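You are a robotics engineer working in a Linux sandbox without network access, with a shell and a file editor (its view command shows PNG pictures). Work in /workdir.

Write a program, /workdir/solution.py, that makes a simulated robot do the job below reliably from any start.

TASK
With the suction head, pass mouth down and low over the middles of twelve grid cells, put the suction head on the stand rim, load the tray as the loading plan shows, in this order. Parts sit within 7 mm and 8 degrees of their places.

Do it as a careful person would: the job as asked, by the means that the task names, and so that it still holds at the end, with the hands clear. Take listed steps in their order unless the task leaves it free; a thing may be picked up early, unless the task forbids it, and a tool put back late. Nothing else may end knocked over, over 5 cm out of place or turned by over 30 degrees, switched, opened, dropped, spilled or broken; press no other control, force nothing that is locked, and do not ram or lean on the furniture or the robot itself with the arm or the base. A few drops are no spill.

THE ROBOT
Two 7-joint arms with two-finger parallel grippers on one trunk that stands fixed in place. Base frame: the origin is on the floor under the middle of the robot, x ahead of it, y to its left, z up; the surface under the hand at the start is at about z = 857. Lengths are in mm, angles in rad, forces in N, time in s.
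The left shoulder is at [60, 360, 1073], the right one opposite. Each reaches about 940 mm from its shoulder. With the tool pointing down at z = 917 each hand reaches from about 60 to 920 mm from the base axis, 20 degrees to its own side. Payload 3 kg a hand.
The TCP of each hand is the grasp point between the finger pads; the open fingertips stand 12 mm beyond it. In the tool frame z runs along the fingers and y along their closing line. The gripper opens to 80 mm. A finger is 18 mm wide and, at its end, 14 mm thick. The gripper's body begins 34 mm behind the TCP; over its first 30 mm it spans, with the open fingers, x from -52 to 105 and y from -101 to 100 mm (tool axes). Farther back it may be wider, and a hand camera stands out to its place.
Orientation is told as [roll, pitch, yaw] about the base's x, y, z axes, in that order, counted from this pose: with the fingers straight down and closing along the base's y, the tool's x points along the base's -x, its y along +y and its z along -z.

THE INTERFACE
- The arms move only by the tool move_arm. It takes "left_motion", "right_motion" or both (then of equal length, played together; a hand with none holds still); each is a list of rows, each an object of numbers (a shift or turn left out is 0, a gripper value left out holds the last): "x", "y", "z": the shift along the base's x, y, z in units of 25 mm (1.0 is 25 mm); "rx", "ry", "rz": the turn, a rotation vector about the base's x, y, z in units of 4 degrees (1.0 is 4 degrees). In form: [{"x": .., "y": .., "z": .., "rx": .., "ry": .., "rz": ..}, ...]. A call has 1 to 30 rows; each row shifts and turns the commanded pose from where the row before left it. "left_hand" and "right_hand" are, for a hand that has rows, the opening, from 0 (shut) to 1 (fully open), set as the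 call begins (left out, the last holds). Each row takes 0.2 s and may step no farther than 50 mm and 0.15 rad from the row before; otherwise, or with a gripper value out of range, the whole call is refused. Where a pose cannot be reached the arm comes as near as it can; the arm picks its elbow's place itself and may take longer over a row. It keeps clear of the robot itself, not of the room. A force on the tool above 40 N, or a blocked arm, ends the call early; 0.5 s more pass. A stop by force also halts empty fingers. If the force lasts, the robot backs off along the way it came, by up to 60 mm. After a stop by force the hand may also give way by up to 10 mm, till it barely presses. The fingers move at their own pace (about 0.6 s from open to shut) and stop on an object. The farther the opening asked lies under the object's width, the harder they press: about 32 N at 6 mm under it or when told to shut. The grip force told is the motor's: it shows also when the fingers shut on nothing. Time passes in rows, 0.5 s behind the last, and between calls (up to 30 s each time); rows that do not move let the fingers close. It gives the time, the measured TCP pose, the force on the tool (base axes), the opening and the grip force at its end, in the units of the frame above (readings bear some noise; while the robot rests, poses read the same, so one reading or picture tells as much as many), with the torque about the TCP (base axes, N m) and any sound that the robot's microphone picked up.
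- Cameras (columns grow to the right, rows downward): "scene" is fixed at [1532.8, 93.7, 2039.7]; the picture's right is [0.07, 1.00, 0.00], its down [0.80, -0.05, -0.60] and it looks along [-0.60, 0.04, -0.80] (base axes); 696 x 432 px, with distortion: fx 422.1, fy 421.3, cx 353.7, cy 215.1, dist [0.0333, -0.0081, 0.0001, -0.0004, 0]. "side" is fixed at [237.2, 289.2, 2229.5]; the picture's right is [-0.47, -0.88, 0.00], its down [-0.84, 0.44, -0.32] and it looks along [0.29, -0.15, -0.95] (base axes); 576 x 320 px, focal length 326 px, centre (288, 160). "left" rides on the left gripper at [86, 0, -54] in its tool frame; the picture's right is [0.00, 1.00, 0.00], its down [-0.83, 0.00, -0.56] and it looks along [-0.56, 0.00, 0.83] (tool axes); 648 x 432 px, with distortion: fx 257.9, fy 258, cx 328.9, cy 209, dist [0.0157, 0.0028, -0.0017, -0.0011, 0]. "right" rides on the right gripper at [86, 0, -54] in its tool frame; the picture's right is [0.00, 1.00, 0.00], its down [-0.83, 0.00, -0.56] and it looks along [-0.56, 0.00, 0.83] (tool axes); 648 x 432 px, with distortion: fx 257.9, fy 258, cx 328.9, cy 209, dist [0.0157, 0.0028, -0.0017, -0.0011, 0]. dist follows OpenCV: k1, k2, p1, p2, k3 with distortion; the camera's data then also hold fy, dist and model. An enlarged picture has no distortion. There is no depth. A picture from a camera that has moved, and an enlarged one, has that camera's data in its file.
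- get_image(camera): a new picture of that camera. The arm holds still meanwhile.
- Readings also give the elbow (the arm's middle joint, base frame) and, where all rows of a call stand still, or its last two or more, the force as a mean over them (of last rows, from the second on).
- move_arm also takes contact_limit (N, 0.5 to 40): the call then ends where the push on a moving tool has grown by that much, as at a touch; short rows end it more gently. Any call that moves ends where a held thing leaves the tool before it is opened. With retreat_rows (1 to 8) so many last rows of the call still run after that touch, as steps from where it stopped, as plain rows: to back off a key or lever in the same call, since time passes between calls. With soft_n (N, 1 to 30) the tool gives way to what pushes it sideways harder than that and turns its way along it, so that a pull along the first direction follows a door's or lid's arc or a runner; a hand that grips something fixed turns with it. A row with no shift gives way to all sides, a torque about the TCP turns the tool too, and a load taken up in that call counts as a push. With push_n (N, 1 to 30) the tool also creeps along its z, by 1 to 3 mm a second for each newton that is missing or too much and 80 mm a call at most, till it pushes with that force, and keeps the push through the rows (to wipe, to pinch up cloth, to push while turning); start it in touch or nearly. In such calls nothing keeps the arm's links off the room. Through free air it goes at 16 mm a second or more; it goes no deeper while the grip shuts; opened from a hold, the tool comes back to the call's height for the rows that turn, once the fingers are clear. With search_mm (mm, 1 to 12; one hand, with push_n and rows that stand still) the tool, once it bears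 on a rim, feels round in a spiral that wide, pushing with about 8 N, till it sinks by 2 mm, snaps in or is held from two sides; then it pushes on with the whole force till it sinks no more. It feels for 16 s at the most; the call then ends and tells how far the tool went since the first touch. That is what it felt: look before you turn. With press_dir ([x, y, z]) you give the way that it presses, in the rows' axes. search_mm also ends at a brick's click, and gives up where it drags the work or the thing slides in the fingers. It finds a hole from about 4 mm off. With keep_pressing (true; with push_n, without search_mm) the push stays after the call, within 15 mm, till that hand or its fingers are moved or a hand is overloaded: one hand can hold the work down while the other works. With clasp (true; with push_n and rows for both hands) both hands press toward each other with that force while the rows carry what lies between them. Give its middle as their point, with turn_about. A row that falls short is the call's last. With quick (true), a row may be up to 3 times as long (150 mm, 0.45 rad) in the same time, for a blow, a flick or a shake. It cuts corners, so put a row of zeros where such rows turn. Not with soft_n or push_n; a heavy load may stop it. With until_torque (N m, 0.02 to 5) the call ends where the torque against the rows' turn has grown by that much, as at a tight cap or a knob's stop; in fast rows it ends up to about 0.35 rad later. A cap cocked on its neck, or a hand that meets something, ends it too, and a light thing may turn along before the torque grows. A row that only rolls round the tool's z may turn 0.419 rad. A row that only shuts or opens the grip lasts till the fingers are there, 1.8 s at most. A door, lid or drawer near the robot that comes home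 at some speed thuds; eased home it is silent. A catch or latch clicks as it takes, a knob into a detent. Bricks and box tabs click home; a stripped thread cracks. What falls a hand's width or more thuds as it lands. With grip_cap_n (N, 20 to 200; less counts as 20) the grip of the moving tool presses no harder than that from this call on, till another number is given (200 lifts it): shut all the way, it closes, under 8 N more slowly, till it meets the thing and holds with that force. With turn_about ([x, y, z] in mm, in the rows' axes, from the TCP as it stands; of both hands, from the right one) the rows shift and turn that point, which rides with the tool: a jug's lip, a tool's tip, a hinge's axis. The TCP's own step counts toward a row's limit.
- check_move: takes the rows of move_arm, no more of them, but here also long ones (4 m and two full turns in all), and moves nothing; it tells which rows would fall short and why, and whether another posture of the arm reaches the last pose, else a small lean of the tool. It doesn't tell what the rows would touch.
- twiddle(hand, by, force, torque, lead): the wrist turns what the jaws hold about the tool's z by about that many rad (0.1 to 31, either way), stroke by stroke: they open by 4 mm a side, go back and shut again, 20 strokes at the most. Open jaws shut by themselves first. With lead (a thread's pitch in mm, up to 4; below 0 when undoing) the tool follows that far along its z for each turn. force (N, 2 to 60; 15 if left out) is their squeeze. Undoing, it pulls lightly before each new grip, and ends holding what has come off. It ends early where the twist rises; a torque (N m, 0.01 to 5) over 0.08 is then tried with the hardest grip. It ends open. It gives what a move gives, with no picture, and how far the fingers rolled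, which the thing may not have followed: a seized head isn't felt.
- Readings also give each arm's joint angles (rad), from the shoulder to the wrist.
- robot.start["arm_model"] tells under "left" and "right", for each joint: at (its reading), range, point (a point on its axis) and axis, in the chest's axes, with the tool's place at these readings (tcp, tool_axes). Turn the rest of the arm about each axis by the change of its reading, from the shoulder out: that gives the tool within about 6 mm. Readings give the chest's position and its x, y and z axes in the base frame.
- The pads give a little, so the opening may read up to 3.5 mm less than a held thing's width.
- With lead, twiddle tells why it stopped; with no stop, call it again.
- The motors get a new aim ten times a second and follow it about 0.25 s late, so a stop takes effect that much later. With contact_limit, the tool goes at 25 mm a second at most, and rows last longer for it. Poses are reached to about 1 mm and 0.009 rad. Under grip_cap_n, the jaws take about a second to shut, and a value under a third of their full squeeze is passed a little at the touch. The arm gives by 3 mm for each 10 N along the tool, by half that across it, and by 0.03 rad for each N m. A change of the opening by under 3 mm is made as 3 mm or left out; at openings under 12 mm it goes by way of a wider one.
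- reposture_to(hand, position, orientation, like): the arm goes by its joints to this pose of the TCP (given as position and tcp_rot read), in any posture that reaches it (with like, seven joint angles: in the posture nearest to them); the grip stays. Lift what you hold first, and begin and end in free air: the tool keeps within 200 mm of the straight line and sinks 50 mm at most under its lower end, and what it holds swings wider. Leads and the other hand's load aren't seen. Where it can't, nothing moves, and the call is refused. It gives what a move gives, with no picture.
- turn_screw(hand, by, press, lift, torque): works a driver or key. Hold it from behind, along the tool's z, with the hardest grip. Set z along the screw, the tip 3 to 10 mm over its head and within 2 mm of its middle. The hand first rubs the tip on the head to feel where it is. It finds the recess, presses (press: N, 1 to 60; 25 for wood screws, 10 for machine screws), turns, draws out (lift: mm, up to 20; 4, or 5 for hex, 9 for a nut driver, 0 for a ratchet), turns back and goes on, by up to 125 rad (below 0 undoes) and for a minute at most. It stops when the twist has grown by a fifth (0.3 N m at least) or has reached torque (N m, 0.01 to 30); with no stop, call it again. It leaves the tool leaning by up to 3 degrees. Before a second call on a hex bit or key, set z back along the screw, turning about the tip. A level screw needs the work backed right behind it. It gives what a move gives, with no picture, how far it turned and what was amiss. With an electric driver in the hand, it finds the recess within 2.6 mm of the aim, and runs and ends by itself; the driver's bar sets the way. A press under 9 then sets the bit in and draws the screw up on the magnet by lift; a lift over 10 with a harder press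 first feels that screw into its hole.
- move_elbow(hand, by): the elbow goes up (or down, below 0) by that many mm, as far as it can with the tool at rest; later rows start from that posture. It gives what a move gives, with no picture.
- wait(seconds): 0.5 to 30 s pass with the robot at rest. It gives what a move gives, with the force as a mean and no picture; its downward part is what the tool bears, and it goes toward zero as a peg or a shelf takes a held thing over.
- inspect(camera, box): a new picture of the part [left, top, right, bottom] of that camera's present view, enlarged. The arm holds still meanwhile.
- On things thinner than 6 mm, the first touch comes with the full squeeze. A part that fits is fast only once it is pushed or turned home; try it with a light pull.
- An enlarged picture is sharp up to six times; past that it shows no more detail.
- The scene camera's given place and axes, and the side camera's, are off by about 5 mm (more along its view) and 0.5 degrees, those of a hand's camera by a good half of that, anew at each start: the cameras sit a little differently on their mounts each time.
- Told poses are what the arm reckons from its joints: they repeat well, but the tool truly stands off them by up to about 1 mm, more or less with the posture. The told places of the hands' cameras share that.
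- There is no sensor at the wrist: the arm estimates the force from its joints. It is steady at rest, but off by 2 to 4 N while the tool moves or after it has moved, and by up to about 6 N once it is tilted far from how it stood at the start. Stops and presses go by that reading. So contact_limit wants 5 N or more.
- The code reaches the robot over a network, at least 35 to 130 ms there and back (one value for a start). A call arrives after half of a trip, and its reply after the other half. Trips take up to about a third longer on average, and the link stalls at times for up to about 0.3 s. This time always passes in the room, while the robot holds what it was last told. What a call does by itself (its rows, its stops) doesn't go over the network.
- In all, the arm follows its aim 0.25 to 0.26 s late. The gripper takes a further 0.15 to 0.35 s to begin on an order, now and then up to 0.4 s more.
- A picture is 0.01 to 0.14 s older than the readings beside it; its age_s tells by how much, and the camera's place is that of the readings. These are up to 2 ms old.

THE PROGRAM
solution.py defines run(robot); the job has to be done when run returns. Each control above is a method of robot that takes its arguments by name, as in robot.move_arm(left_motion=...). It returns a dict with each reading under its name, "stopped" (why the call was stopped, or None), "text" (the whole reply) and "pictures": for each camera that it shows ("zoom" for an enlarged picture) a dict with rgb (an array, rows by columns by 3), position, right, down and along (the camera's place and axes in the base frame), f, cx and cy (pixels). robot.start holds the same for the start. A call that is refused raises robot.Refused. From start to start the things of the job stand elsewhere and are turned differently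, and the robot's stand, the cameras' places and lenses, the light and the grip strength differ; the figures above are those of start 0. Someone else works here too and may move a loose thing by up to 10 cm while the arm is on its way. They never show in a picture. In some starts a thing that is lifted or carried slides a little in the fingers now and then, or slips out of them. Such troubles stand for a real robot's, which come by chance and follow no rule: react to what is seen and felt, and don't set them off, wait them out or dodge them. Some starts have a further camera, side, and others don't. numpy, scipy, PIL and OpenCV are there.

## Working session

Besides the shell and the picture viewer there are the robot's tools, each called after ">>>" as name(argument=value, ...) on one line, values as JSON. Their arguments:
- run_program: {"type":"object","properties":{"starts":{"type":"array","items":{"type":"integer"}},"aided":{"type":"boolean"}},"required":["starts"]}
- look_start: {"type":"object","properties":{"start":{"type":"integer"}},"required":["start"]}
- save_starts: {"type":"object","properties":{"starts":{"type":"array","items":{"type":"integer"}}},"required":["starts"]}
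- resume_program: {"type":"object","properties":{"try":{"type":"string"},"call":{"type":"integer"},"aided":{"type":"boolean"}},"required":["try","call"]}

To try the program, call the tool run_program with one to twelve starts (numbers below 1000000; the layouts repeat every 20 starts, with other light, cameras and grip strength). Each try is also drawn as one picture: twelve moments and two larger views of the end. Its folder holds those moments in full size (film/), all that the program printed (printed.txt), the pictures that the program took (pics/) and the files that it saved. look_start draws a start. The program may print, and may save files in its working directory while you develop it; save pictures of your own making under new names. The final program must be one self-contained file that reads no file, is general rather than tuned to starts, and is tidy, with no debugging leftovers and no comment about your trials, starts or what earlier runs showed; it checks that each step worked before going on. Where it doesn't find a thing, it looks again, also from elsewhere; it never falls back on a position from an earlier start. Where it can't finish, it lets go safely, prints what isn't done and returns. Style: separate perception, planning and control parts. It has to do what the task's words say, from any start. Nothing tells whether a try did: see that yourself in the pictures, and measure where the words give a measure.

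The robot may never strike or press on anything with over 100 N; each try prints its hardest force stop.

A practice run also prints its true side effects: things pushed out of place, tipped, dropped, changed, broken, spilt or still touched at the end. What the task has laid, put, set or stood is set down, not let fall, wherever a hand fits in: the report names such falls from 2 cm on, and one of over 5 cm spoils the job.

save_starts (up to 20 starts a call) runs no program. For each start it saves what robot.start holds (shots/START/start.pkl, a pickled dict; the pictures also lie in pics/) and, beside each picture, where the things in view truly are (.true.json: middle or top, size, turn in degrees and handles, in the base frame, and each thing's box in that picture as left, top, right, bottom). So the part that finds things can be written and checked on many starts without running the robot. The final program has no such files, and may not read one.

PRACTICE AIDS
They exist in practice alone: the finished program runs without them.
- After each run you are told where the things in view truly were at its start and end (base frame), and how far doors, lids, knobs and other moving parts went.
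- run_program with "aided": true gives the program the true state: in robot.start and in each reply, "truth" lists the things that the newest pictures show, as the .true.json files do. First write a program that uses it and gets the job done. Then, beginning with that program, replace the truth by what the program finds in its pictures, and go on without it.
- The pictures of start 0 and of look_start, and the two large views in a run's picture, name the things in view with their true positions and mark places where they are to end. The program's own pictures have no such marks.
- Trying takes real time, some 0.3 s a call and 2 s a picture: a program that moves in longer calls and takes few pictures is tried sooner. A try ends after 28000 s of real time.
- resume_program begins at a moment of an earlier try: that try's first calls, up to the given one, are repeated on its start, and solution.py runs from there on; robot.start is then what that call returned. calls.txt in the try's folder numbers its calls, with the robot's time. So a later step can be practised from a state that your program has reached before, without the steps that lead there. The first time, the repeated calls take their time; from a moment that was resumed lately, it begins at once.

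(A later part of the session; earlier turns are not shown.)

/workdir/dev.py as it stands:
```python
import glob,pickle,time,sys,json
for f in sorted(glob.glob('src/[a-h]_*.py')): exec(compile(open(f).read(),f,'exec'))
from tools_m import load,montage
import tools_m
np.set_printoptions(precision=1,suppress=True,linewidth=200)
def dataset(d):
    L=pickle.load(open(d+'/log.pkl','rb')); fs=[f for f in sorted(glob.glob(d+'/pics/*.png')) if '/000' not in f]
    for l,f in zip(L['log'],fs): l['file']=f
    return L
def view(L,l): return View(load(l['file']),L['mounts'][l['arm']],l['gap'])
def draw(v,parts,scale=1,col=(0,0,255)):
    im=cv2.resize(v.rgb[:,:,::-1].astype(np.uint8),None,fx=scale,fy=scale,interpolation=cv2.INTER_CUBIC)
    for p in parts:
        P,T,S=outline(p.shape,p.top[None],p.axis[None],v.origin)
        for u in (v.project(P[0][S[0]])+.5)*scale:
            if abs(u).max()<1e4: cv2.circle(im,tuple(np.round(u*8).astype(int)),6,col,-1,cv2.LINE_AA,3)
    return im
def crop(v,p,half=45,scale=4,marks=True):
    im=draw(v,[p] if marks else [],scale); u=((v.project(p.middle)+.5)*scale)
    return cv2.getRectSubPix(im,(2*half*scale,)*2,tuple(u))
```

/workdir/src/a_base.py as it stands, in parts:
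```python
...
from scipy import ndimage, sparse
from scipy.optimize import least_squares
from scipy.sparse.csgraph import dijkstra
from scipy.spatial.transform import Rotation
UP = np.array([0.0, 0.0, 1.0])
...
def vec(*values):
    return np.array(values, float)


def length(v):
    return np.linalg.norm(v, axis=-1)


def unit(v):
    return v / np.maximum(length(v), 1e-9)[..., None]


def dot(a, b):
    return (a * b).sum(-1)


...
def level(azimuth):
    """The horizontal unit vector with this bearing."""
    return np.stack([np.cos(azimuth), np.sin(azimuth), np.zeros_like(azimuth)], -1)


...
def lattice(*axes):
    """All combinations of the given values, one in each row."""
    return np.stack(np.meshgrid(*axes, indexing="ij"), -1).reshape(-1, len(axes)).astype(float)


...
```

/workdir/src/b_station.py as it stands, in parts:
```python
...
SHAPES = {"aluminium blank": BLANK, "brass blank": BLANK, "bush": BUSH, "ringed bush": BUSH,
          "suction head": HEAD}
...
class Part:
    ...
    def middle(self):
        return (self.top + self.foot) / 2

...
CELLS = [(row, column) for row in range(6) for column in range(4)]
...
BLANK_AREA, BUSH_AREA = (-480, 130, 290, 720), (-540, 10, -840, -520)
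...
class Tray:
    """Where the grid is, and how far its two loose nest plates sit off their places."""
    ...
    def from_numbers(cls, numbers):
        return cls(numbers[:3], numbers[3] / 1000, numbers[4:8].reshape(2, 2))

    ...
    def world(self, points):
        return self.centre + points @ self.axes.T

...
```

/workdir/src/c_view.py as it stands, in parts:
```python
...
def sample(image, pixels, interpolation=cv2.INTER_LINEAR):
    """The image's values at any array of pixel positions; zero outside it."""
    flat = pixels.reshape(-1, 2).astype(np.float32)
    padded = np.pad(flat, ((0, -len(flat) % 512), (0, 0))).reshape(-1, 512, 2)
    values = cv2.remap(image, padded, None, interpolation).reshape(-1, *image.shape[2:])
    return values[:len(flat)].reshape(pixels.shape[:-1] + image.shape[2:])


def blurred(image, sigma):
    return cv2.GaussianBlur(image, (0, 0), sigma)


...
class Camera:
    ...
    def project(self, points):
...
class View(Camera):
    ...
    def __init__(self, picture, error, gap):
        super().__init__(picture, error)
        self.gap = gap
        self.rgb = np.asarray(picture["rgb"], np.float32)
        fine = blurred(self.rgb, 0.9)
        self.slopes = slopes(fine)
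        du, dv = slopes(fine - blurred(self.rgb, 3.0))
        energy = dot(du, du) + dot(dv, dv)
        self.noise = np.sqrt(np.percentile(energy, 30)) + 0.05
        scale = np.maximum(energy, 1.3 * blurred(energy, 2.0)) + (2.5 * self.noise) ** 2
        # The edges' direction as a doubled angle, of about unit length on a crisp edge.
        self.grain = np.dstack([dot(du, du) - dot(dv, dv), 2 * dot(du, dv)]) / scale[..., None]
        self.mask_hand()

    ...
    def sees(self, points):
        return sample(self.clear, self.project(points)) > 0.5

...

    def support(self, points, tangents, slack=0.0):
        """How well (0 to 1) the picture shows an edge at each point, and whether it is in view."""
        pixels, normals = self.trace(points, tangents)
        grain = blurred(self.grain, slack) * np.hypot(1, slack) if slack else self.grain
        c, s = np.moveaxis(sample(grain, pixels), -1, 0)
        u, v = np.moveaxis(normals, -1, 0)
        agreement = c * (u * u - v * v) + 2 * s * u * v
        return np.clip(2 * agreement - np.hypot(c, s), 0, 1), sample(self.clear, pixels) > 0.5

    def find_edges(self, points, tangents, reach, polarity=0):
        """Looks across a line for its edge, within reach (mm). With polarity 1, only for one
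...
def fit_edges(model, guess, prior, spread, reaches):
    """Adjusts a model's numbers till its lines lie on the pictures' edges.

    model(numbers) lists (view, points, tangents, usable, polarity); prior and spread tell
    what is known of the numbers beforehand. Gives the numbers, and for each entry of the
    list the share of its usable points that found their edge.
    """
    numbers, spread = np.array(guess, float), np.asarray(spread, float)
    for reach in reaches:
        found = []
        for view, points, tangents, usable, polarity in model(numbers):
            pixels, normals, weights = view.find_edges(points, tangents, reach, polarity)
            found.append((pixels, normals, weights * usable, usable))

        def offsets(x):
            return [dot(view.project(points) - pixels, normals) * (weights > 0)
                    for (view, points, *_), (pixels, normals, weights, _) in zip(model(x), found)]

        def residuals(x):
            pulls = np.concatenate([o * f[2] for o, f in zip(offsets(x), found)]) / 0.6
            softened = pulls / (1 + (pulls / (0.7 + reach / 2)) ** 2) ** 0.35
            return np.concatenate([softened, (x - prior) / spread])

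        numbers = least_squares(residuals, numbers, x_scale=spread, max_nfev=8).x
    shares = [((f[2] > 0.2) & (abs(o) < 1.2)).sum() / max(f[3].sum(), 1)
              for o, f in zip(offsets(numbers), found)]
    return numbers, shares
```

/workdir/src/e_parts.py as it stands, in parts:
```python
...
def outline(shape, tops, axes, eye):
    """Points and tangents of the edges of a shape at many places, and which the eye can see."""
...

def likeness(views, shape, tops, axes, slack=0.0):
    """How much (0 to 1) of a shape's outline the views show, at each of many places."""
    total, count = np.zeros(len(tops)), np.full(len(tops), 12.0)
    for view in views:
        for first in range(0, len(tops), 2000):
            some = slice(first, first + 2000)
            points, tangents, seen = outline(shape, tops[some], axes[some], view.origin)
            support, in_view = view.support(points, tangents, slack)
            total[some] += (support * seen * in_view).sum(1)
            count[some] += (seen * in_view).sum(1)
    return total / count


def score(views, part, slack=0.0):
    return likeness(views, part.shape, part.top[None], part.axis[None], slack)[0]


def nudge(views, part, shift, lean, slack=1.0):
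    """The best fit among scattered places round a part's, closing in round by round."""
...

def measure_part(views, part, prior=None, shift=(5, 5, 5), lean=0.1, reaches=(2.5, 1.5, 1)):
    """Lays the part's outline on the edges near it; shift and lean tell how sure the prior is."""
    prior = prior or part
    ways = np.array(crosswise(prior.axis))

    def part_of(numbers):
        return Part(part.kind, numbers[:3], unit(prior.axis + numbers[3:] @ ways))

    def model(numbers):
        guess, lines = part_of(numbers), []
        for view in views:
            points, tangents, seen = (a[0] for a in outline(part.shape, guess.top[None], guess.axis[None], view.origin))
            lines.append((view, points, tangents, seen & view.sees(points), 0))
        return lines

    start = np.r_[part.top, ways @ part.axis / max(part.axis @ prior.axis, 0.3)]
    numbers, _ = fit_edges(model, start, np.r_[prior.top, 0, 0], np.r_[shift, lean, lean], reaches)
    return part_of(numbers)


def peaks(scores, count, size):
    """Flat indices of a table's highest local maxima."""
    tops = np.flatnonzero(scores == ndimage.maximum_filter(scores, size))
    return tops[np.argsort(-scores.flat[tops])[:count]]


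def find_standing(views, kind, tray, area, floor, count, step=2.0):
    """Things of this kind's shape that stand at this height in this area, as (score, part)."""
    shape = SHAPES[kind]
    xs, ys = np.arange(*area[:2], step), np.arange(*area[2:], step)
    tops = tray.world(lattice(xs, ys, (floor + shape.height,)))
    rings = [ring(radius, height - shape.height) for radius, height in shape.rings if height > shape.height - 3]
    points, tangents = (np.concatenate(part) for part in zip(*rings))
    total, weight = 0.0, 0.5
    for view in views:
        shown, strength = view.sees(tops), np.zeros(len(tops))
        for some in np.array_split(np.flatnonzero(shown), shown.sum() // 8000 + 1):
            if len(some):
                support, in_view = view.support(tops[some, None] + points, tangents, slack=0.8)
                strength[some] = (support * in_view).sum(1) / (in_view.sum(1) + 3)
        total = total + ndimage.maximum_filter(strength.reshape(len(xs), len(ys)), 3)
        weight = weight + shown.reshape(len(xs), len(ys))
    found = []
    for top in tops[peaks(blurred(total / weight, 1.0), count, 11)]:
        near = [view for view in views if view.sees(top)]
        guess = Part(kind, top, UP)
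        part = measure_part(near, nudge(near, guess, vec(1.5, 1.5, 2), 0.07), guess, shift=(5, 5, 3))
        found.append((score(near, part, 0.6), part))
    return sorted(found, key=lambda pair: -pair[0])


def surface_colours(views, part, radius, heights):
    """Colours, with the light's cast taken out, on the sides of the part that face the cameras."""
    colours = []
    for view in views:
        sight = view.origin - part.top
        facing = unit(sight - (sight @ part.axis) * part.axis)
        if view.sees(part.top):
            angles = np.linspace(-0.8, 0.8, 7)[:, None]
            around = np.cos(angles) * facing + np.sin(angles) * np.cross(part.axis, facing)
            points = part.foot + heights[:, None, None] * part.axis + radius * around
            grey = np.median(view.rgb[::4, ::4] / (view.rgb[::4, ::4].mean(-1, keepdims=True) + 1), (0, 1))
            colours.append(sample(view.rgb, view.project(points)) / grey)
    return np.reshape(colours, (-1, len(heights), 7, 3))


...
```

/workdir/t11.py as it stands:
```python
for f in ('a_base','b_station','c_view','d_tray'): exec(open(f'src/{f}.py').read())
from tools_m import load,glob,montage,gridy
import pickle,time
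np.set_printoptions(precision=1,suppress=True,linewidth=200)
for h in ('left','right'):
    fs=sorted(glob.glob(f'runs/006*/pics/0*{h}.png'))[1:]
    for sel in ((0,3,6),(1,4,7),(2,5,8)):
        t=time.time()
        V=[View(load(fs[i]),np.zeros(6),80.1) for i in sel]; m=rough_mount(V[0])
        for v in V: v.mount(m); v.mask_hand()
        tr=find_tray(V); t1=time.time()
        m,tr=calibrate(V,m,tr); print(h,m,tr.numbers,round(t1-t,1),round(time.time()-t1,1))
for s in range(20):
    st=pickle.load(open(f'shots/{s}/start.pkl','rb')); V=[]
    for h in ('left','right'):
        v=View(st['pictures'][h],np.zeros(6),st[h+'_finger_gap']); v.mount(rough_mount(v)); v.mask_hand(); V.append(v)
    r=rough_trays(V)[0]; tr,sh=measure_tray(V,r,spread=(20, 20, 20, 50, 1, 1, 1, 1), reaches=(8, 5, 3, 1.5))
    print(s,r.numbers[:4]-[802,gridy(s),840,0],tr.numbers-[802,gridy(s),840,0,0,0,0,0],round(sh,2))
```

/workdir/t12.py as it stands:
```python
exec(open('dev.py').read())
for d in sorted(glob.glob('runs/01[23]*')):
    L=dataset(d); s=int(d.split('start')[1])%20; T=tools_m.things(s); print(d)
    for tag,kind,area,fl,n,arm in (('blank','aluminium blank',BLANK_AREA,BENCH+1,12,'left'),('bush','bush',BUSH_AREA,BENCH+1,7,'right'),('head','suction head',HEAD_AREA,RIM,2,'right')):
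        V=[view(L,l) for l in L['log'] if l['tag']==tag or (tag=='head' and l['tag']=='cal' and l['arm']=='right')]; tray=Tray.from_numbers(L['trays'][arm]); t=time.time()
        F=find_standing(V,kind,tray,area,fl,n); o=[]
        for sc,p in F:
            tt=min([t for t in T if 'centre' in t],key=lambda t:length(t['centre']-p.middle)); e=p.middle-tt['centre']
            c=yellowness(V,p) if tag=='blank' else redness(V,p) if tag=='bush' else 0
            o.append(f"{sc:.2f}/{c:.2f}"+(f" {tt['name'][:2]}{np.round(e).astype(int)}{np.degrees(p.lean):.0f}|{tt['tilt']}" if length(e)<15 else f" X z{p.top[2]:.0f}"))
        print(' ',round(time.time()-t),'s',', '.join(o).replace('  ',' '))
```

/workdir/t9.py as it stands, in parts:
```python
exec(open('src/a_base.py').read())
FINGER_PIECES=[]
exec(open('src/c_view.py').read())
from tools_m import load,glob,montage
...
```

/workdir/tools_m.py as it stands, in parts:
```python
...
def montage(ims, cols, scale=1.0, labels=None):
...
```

```bash
cd /workdir && python3 - <<'E'
s=open('src/c_view.py').read()
i=s.index('    numbers, spread = np.array(guess, float)')
s=s[:i]+'''    numbers, spread = np.array(guess, float), np.asarray(spread, float)
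    for reach in reaches:
        lines = model(numbers)
        found = [view.find_edges(points, tangents, reach, polarity) for view, points, tangents, _, polarity in lines]
        pixels, normals, weights = (np.concatenate(part) for part in zip(*found))
        weights = weights * np.concatenate([line[3] for line in lines])

        def offsets(entries):
            return dot(np.concatenate([view.project(points) for view, points, *_ in entries]) - pixels, normals)

        base = offsets(lines)
        gains = np.stack([(offsets(model(numbers + 0.01 * probe)) - base) / 0.01 for probe in np.diag(spread)], 1)
        change = np.zeros(len(numbers))
        for tolerance in np.geomspace(1 + reach, 0.4 + reach / 4, 6):
            trust = (weights / 0.7) ** 2 / (1 + ((base + gains @ change) / tolerance) ** 2) ** 1.5
            change = -np.linalg.solve(gains.T @ (trust[:, None] * gains) + np.eye(len(numbers)),
                                      gains.T @ (trust * base) + (numbers - prior) / spread)
        numbers = numbers + change * spread
    fitting = np.split((weights > 0.2) & (abs(base + gains @ change) < 1.2), np.cumsum([len(f[0]) for f in found]))
    return numbers, [fits.sum() / max(line[3].sum(), 1) for fits, line in zip(fitting, lines)]

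'''
s=s.replace('''        self.grain = np.dstack([dot(du, du) - dot(dv, dv), 2 * dot(du, dv)]) / scale[..., None]
''','''        self.grains = {0: np.dstack([dot(du, du) - dot(dv, dv), 2 * dot(du, dv)]) / scale[..., None]}
''').replace('''        grain = blurred(self.grain, slack) * np.hypot(1, slack) if slack else self.grain
        c, s = np.moveaxis(sample(grain, pixels), -1, 0)
''','''        c, s = np.moveaxis(sample(self.grain(slack), pixels), -1, 0)
''').replace('''    def support(self''','''    def grain(self, slack):
        """The edges' directions, smeared by about this many pixels."""
        slack = round(2 * slack) / 2
        if slack not in self.grains:
            self.grains[slack] = blurred(self.grains[0], slack) * float(np.hypot(1, slack))
        return self.grains[slack]

    def support(self''')
open('src/c_view.py','w').write(s)
s=open('src/a_base.py').read().replace('from scipy.optimize import least_squares\n',''); open('src/a_base.py','w').write(s)
s=open('src/e_parts.py').read().replace('''        guess = Part(kind, top, UP)
        part = measure_part(near, nudge(near, guess, vec(1.5, 1.5, 2), 0.07), guess, shift=(5, 5, 3))
        found.append((score(near, part, 0.6), part))
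''','''        if near:
            guess = Part(kind, top, UP)
            part = measure_part(near, nudge(near, guess, vec(1.5, 1.5, 2), 0.07), guess, shift=(5, 5, 3))
            found.append((score(near, part, 0.5), part))
'''); open('src/e_parts.py','w').write(s)
E
python3 t11.py | head -8; python3 t12.py
```

```text
left [ 5.7  1.8 -3.7  1.1 -3.  -6.1] [801.9 101.  839.1   1.8   0.1   1.2  -0.7   1.2] 2.8 0.4
left [ 5.1  0.6 -4.9  1.2 -3.  -6.1] [801.7 100.9 838.9   2.3  -0.1   1.4  -0.8   1.5] 3.0 0.6
left [ 5.8  1.1 -3.4  1.2 -2.9 -6.1] [801.7 101.  839.4   1.6   0.2   1.3  -1.7   1.3] 3.7 0.6
right [ 0.1 -6.2  3.7  0.6  1.7  1.2] [803.6  97.9 839.7  -0.3   0.1   1.4  -0.5   1.4] 3.7 0.6
right [-0.6 -4.7  2.7  0.4  1.7  1.3] [803.7  97.8 839.9   0.9   0.1   1.5  -0.6   1.3] 3.7 0.6
right [ 0.7 -5.1  2.8  0.4  1.8  1.2] [803.5  97.8 840.1   0.7   0.2   1.6  -1.5   1.5] 3.6 0.5
0 [-2. -2.  0.  0.] [ 0.5 -2.2 -0.  -2.  -0.1  2.   0.   0. ] 0.85
1 [-2. -2.  0.  0.] [ 2.5 -3.  -1.2 -3.4  0.2  1.7 -2.8  0.5] 0.87
runs/012_start4
  2 s 0.72/0.01 al[-3 -2 -1]8|0, 0.72/0.29 br[ 0 -1 -1]0|0, 0.67/0.27 br[ 1 -1 -1]1|0, 0.63/-0.04 al[ 0 -1 -1]0|0, 0.63/-0.03 al[ 1 -2 -1]0|0, 0.57/0.00 al[ 1 -1 -1]1|0, 0.53/0.01 al[-2 -5 0]7|0, 0.49/-0.02 al[6 2 1]12|0, 0.27/0.07 X z932, 0.24/0.02 X z932, 0.14/-0.00 X z931
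  1 s 0.62/0.53 X z928, 0.60/0.02 ma[-1 1 -3]1|0, 0.57/0.02 ma[-1 2 -3]1|0, 0.54/0.02 ma[-1 1 -4]1|0
  2 s 
runs/013_start23
  3 s 0.74/-0.00 al[-1 -1 -1]1|0, 0.71/0.31 br[-1 0 -1]0|0, 0.70/0.32 br[-1 0 -1]0|0, 0.67/-0.03 al[ 0 -1 -1]1|0, 0.59/-0.03 al[-1 0 -1]1|0, 0.59/-0.02 al[-1 0 -1]0|0, 0.59/-0.01 al[-1 -1 -2]10|11, 0.55/-0.03 al[-1 0 -1]1|0, 0.25/0.04 X z933, 0.22/-0.12 X z934, 0.16/-0.16 X z928
  1 s 0.63/0.03 ma[ 0 1 -1]1|0, 0.61/0.02 ma[ 0 2 -2]0|0, 0.59/0.45 X z929, 0.58/0.02 ma[ 0 2 -1]1|0, 0.25/0.02 X z930, 0.24/0.02 X z932
  2 s 0.69/0.00 su[-1 2 -2]1|0
runs/013_start26
  2 s 0.74/0.30 br[ 1 1 -1]1|0, 0.73/0.29 br[ 1 0 -1]0|0, 0.71/-0.01 al[ 1 2 -1]3|0, 0.63/-0.03 al[ 1 1 -1]0|0, 0.58/-0.04 al[ 0 0 -1]1|0, 0.58/0.04 al[ 0 -1 -7]3|0, 0.57/-0.01 al[ 0 1 -1]1|0, 0.56/-0.04 al[ 0 1 -1]1|0, 0.29/-0.02 X z931, 0.24/0.01 X z932, 0.21/-0.14 X z934
  1 s 0.63/0.50 X z929, 0.61/0.01 ma[ 1 -1 -2]0|0, 0.59/0.02 ma[ 1 -1 -2]0|0, 0.59/0.02 ma[ 0 -1 -2]1|0, 0.27/0.01 X z929
  2 s 0.67/0.00 su[ 1 -1 -2]2|0
runs/013_start27
  2 s 0.72/0.30 br[-2 1 -2]1|0, 0.70/0.31 br[-2 1 -2]0|0, 0.67/-0.02 al[-1 0 -2]0|0, 0.65/-0.02 al[-1 1 -2]0|0, 0.63/0.02 al[-3 -9 -6]11|8, 0.60/-0.03 al[ 0 0 -2]0|0, 0.59/-0.04 al[ 0 0 -2]1|0, 0.57/-0.03 al[-1 1 -2]0|0, 0.46/0.01 X z931, 0.23/-0.15 X z928, 0.19/-0.14 X z927, 0.17/-0.17 X z931
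  1 s 0.61/0.20 X z929, 0.58/0.02 ma[ 1 1 -2]0|0, 0.57/0.02 ma[ 1 1 -2]0|0, 0.55/0.02 ma[ 2 2 -1]0|0, 0.23/0.02 X z929
  3 s 0.63/0.00 su[ 1 1 -1]1|0
runs/013_start30
  3 s 0.71/0.30 br[-1 0 -2]1|0, 0.66/0.26 br[-1 -1 -1]1|0, 0.64/-0.03 al[ 0 -1 -1]0|0, 0.63/-0.04 al[ 0 -1 -1]0|0, 0.63/-0.02 al[-1 -1 -1]8|8, 0.61/-0.06 al[ 0 0 -2]0|0, 0.60/-0.04 al[ 0 0 -1]0|0, 0.48/-0.02 al[ 4 -1 -4]2|9, 0.28/-0.00 X z931, 0.21/0.00 X z933
  1 s 0.64/0.02 ma[-1 0 -1]1|0, 0.63/0.02 ma[-1 0 -1]1|0, 0.62/0.51 X z930, 0.61/0.01 ma[-1 0 -1]0|0
  2 s 0.74/0.00 su[ 0 -1 0]4|0
runs/013_start33
  2 s 0.77/0.27 br[ 1 -1 -1]1|0, 0.74/0.25 br[ 1 -1 -1]0|0, 0.66/-0.04 al[ 1 -1 -1]1|0, 0.65/0.03 al[-1 -2 -7]2|0, 0.59/-0.01 al[ 1 -1 -1]0|0, 0.57/-0.04 al[ 1 -1 -1]1|0, 0.51/0.02 al[ 5 -4 0]11|0, 0.47/0.02 al[ 3 10 -7]9|11, 0.45/-0.00 X z931, 0.24/-0.13 X z929, 0.24/-0.03 X z934, 0.16/-0.17 X z929
  1 s 0.62/0.02 ma[-1 0 -3]1|0, 0.59/0.55 X z929, 0.57/0.02 ma[ 0 -1 -1]0|0, 0.57/0.02 ma[-1 0 -3]1|0, 0.26/0.02 X z929, 0.20/-0.02 X z929
  3 s 0.59/0.00 su[-2 -1 0]2|0
runs/013_start38
  2 s 0.76/0.29 br[ 0 -1 -1]0|0, 0.68/0.29 br[-1 0 -1]1|0, 0.66/-0.03 al[ 0 -1 -1]0|0, 0.63/-0.03 al[-1 -1 -1]0|0, 0.55/-0.02 al[ 0 0 -1]9|10, 0.49/-0.02 al[ 0 4 -3]9|0, 0.47/-0.04 al[ 0 -1 -1]1|0, 0.44/-0.04 al[-1 -1 0]1|0, 0.23/-0.01 X z932, 0.22/0.01 X z933, 0.22/-0.18 X z931
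  1 s 0.60/0.02 ma[-1 2 -2]1|0, 0.60/0.17 X z929, 0.56/0.02 ma[ 0 1 -2]0|0, 0.53/0.02 ma[ 0 1 -2]0|0
  2 s 0.55/0.00 su[1 1 0]2|0
runs/013_start39
  3 s 0.75/0.23 br[-1 0 -2]1|0, 0.74/-0.03 al[-1 0 -1]1|0, 0.74/0.28 br[ 0 0 -1]0|0, 0.72/-0.02 al[ 0 1 -1]1|0, 0.67/-0.02 al[-1 0 -1]0|0, 0.61/0.02 al[ 0 -8 -5]6|10, 0.61/-0.03 al[-1 1 -1]1|0, 0.59/-0.03 al[-1 1 -1]1|0, 0.20/0.01 X z932, 0.20/-0.13 X z926, 0.20/-0.14 X z927, 0.19/-0.16 X z929
  2 s 0.65/0.02 ma[ 2 1 -1]0|0, 0.65/0.02 ma[ 1 1 -2]1|0, 0.61/0.02 ma[ 2 1 -1]0|0, 0.61/0.54 X z930, 0.22/0.03 X z928
  3 s 0.62/0.00 su[ 1 0 -1]2|0
```

```bash
cd /workdir && cat > t13.py <<'E'
exec(open('dev.py').read())
ims=[]
for d in ['runs/012_start4','runs/013_start27','runs/013_start33','runs/013_start39']:
    L=dataset(d); V=[view(L,l) for l in L['log'] if l['tag']=='blank']; tray=Tray.from_numbers(L['trays']['left'])
    F=[p for sc,p in find_standing(V,'aluminium blank',tray,BLANK_AREA,31,12) if sc>.4 and p.top[0]<560]
    c=Part('bush',np.mean([p.top for p in F],0),UP)
    for v in V:
        im=draw(v,F,3); u=(v.project(c.middle)+.5)*3
        ims.append(cv2.getRectSubPix(im,(400,400),tuple(u)))
cv2.imwrite('v/a.png',montage(ims,4))
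E
python3 t13.py
```

```text
(no output)
```

View /workdir/v/a.png

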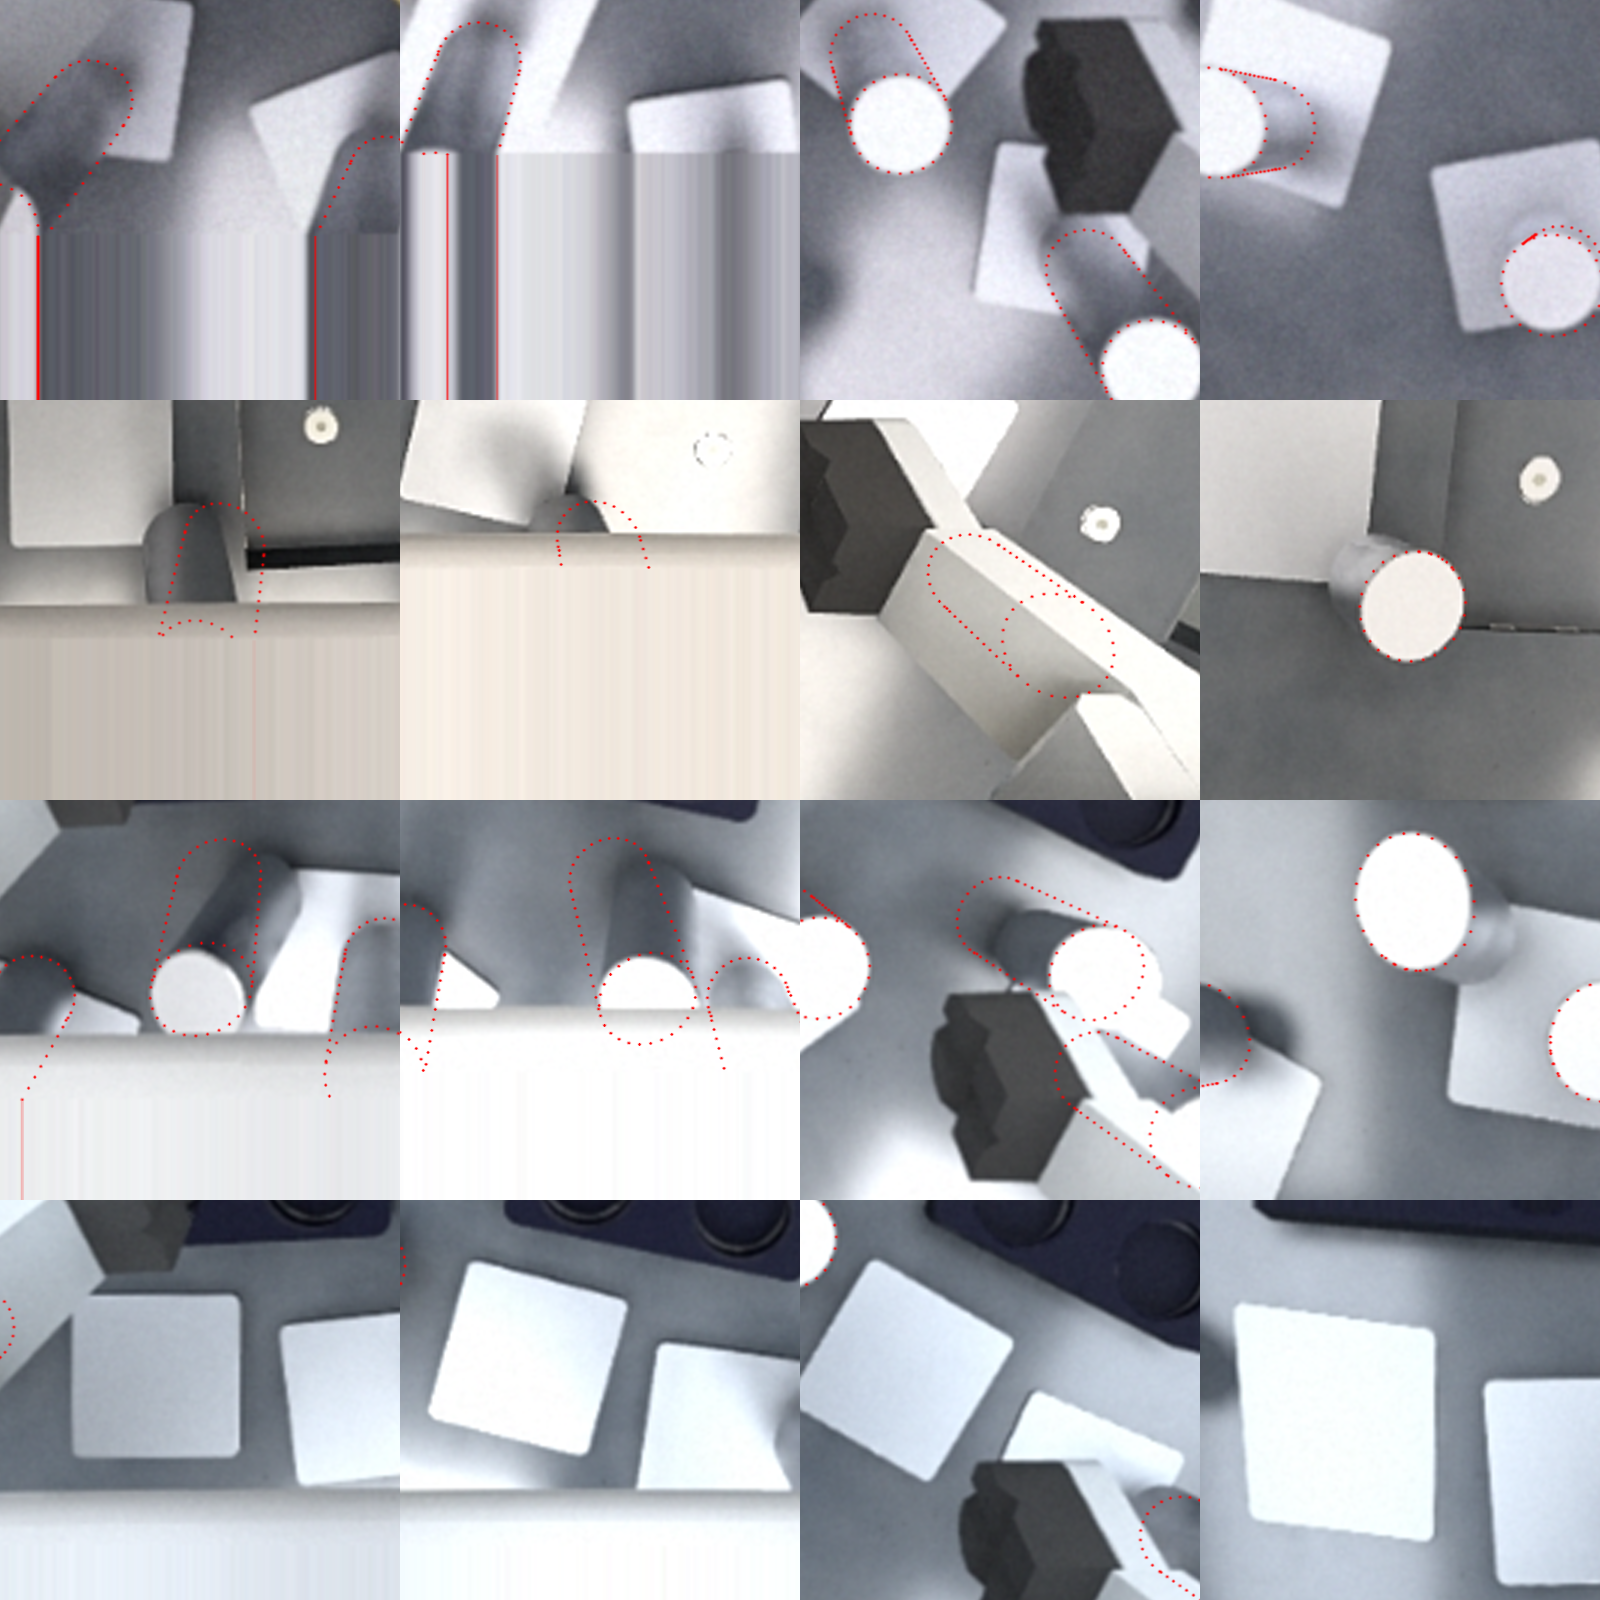

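```bash
cd /workdir && python3 - <<'E'
s=open('src/e_parts.py').read()
a=s.index('def likeness'); b=s.index('def measure_part')
s=s[:a]+'''def evidence(views, shape, tops, axes, slack):
    """For a shape at many places: the edge support beyond chance, and the points in view."""
    total, count = np.zeros(len(tops)), np.zeros(len(tops))
    for view in views:
        for first in range(0, len(tops), 1000):
            some = slice(first, first + 1000)
            points, tangents, seen = outline(shape, tops[some], axes[some], view.origin)
            support, in_view = view.support(points, tangents, slack)
            total[some] += ((support - 0.1) * seen * in_view).sum(1)
            count[some] += (seen * in_view).sum(1)
    return total, count


def score(views, part):
    """How much of the part's outline the views show: 0 by chance, some 0.5 for a true one."""
    total, count = evidence(views, part.shape, part.top[None], part.axis[None], 0.5)
    return total[0] / (count[0] + 12)


def nudge(views, part, shift, lean, slack=1.0):
    """The best fit among scattered places round a part's, closing in round by round."""
    scatter = np.random.default_rng(0).normal(size=(5, 300, 6))
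    scatter[:, 0] = 0
    for draws, width in zip(scatter, (1, 1, 0.7, 0.45, 0.25)):
        tops = part.top + draws[:, :3] * width * shift
        axes = unit(part.axis + draws[:, 3:] * width * lean)
        best = evidence(views, part.shape, tops, axes, slack * width ** 0.5)[0].argmax()
        part = Part(part.kind, tops[best], axes[best])
    return part


'''+s[b:]
a=s.index('    found = []\n    for top in'); b=s.index('def surface_colours')
s=s[:a]+'''    guesses = [Part(kind, top, UP) for top in tops[peaks(blurred(total / weight, 1.0), count, 11)]]
    return confirmed(views, guesses, vec(1.2, 1.2, 1.5), 0.07)


def find_lying(views, kind, tray, area, floor, count, step=6.0):
    """Things of this kind's shape that lie on their side at this height, as (score, part)."""
    shape = SHAPES[kind]
    xs, ys = np.arange(*area[:2], step), np.arange(*area[2:], step)
    middles = tray.world(lattice(xs, ys, (floor + shape.radius,)))
    axes = level(np.radians(np.arange(0, 180 if shape.reversible else 360, 18)))
    totals = np.array([evidence(views, shape, middles + axis * shape.height / 2, np.tile(axis, (len(middles), 1)), 2.5)[0]
                       for axis in axes])
    guesses = [Part(kind, middles[k] + axes[way] * shape.height / 2, axes[way])
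               for k in peaks(totals.max(0).reshape(len(xs), len(ys)), count, 3)
               for way in np.argsort(-totals[:, k])[:2]]
    return confirmed(views, guesses, vec(2.5, 2.5, 3), 0.1)


def confirmed(views, guesses, shift, lean):
    """The guesses fitted to the views, as (score, part), the best first and none overlapping."""
    fits, found = [], []
    for guess in guesses:
        near = [view for view in views if view.sees(np.array([guess.top, guess.foot])).any()]
        if near:
            part = measure_part(near, nudge(near, guess, shift, lean), guess, 3 * shift, 2 * lean)
            fits.append((score(near, part), part))
    for merit, part in sorted(fits, key=lambda pair: -pair[0]):
        if all(length(part.middle - other.middle) > 32 for _, other in found):
            found.append((merit, part))
    return found


'''+s[b:]
open('src/e_parts.py','w').write(s)
E
cat > src/f_plan.py <<'E'
# =============================================================================
# Perception: the loading plan
# =============================================================================

def nest_blocks(view):
    """Corners of dark blocks that may be the plan's nest columns: front left, front right,
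    back right, back left, with the front edge lowest in the room."""
    grey = blurred(view.rgb.mean(-1), 0.8)
    upward = (UP @ view.axes)[:2]
    for darkness in (0.5, 0.62, 0.4):
        dark = cv2.morphologyEx(np.uint8(grey < darkness * np.median(grey)), cv2.MORPH_CLOSE, np.ones((3, 3)))
        for contour in cv2.findContours(dark, cv2.RETR_LIST, cv2.CHAIN_APPROX_SIMPLE)[0]:
            corners = cv2.approxPolyDP(cv2.convexHull(contour), 0.025 * cv2.arcLength(contour, True), True)[:, 0]
            if len(corners) == 4 and 1500 < cv2.contourArea(corners) < 1.1 * cv2.contourArea(contour):
                corners = corners[np.argsort(corners @ upward)]
                rightward = upward[::-1] * vec(-1, 1)
                front, back = (pair[np.argsort(pair @ rightward)] for pair in (corners[:2], corners[2:]))
                if 2 < length(back[0] - front[0]) / length(front[1] - front[0]) < 4.5:
                    yield np.float32([*front, *back[::-1]])


def read_symbol(colours, paper):
    """What a cell of the plan shows, from its colours on rings round its middle."""
    centre, band, rim = np.median(colours, 1) / paper
    if min(band[0] - band[2], centre[0] - centre[2]) > 0.35:
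        return "brass blank"
    if band.mean() - centre.mean() > 0.25 and band.mean() > rim.mean():
        return "bush"
    if 0.45 < centre.mean() < 0.95 and centre[2] > centre[0] + 0.05 and abs(centre - band).max() < 0.12:
        return "aluminium blank"
    return None if abs(centre - band).max() < 0.15 else "unreadable"


def read_plan(view):
    """The plan as {cell: kind of part}, or None if the view does not show all of it."""
    angles = level(np.linspace(0, 2 * np.pi, 16, endpoint=False))[:, :2]
    rings = vec(0.04, 0.19, 0.32)[:, None, None] * angles
    middles = np.array(CELLS)[:, ::-1] + 0.5
    for corners in nest_blocks(view):
        warp = cv2.getPerspectiveTransform(np.float32([(2, 0), (4, 0), (4, 6), (2, 6)]), corners)

        def pixels(points):
            return cv2.perspectiveTransform(points.reshape(-1, 1, 2), warp).reshape(points.shape)

        spots = pixels(middles[:, None, None] + rings)
        paper = np.median(sample(view.rgb, pixels(lattice((0.15, 0.85), np.arange(6) + 0.15))), 0)
        if sample(view.clear, spots).min() < 0.5 or paper.mean() < 0.8 * np.median(view.rgb):
            continue
        symbols = [read_symbol(colours, paper) for colours in sample(view.rgb, spots)]
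        if "unreadable" not in symbols and any(symbols):
            return {cell: kind for cell, kind in zip(CELLS, symbols) if kind}
    return None

E
cat > t14.py <<'E'
exec(open('dev.py').read())
ims=[]
for d in sorted(glob.glob('runs/01[23]*')):
    L=dataset(d); v=[view(L,l) for l in L['log'] if l['tag']=='planzoom'][0]
    p=read_plan(v); print(d,len(list(nest_blocks(v))),p and ' '.join(f'{c[0]}{c[1]}{k[:2]}' for c,k in p.items()))
    im=v.rgb[:,:,::-1].astype(np.uint8).copy()
    for c in nest_blocks(v): cv2.polylines(im,[c.astype(int)],False,(0,0,255),1)
    im[v.clear<.5]//=2
    ims.append(im)
cv2.imwrite('v/a.png',montage(ims,4,.6))
L=dataset('runs/012_start4'); tray=Tray.from_numbers(L['trays']['right'])
V=[view(L,l) for l in L['log'] if l['tag'] in('cal','head') and l['arm']=='right'][1:4]
t=time.time(); F=find_lying(V,'suction head',tray,(-150,150,-320,-20),3,3); print(time.time()-t,[(round(s,2),p.middle,p.axis.round(2).tolist()) for s,p in F])
cv2.imwrite('v/b.png',montage([crop(v,F[0][1],55,4) for v in V],3))
E
python3 t14.py
```

```text
runs/012_start4 0 None
runs/013_start23 0 None
runs/013_start26 1 01br 02al 03al 11br 12al 13al 22al 23al 32bu 33bu 43bu
runs/013_start27 3 01br 02al 03al 11br 12al 13al 22al 23al 32bu 33bu 43bu
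runs/013_start30 0 None
runs/013_start33 0 None
runs/013_start38 1 01br 02al 03al 11br 12al 13al 22al 23al 32bu 33bu 43bu
runs/013_start39 0 None
13.778875589370728 [(np.float64(0.33), array([792.2, -19.3, 866.4]), [0.03, 0.99, -0.1]), (np.float64(0.16), array([829.2,  52.9, 868.8]), [-0.0, 1.0, 0.04]), (np.float64(0.14), array([767.7,  52.2, 869.7]), [1.0, 0.03, 0.05])]
```

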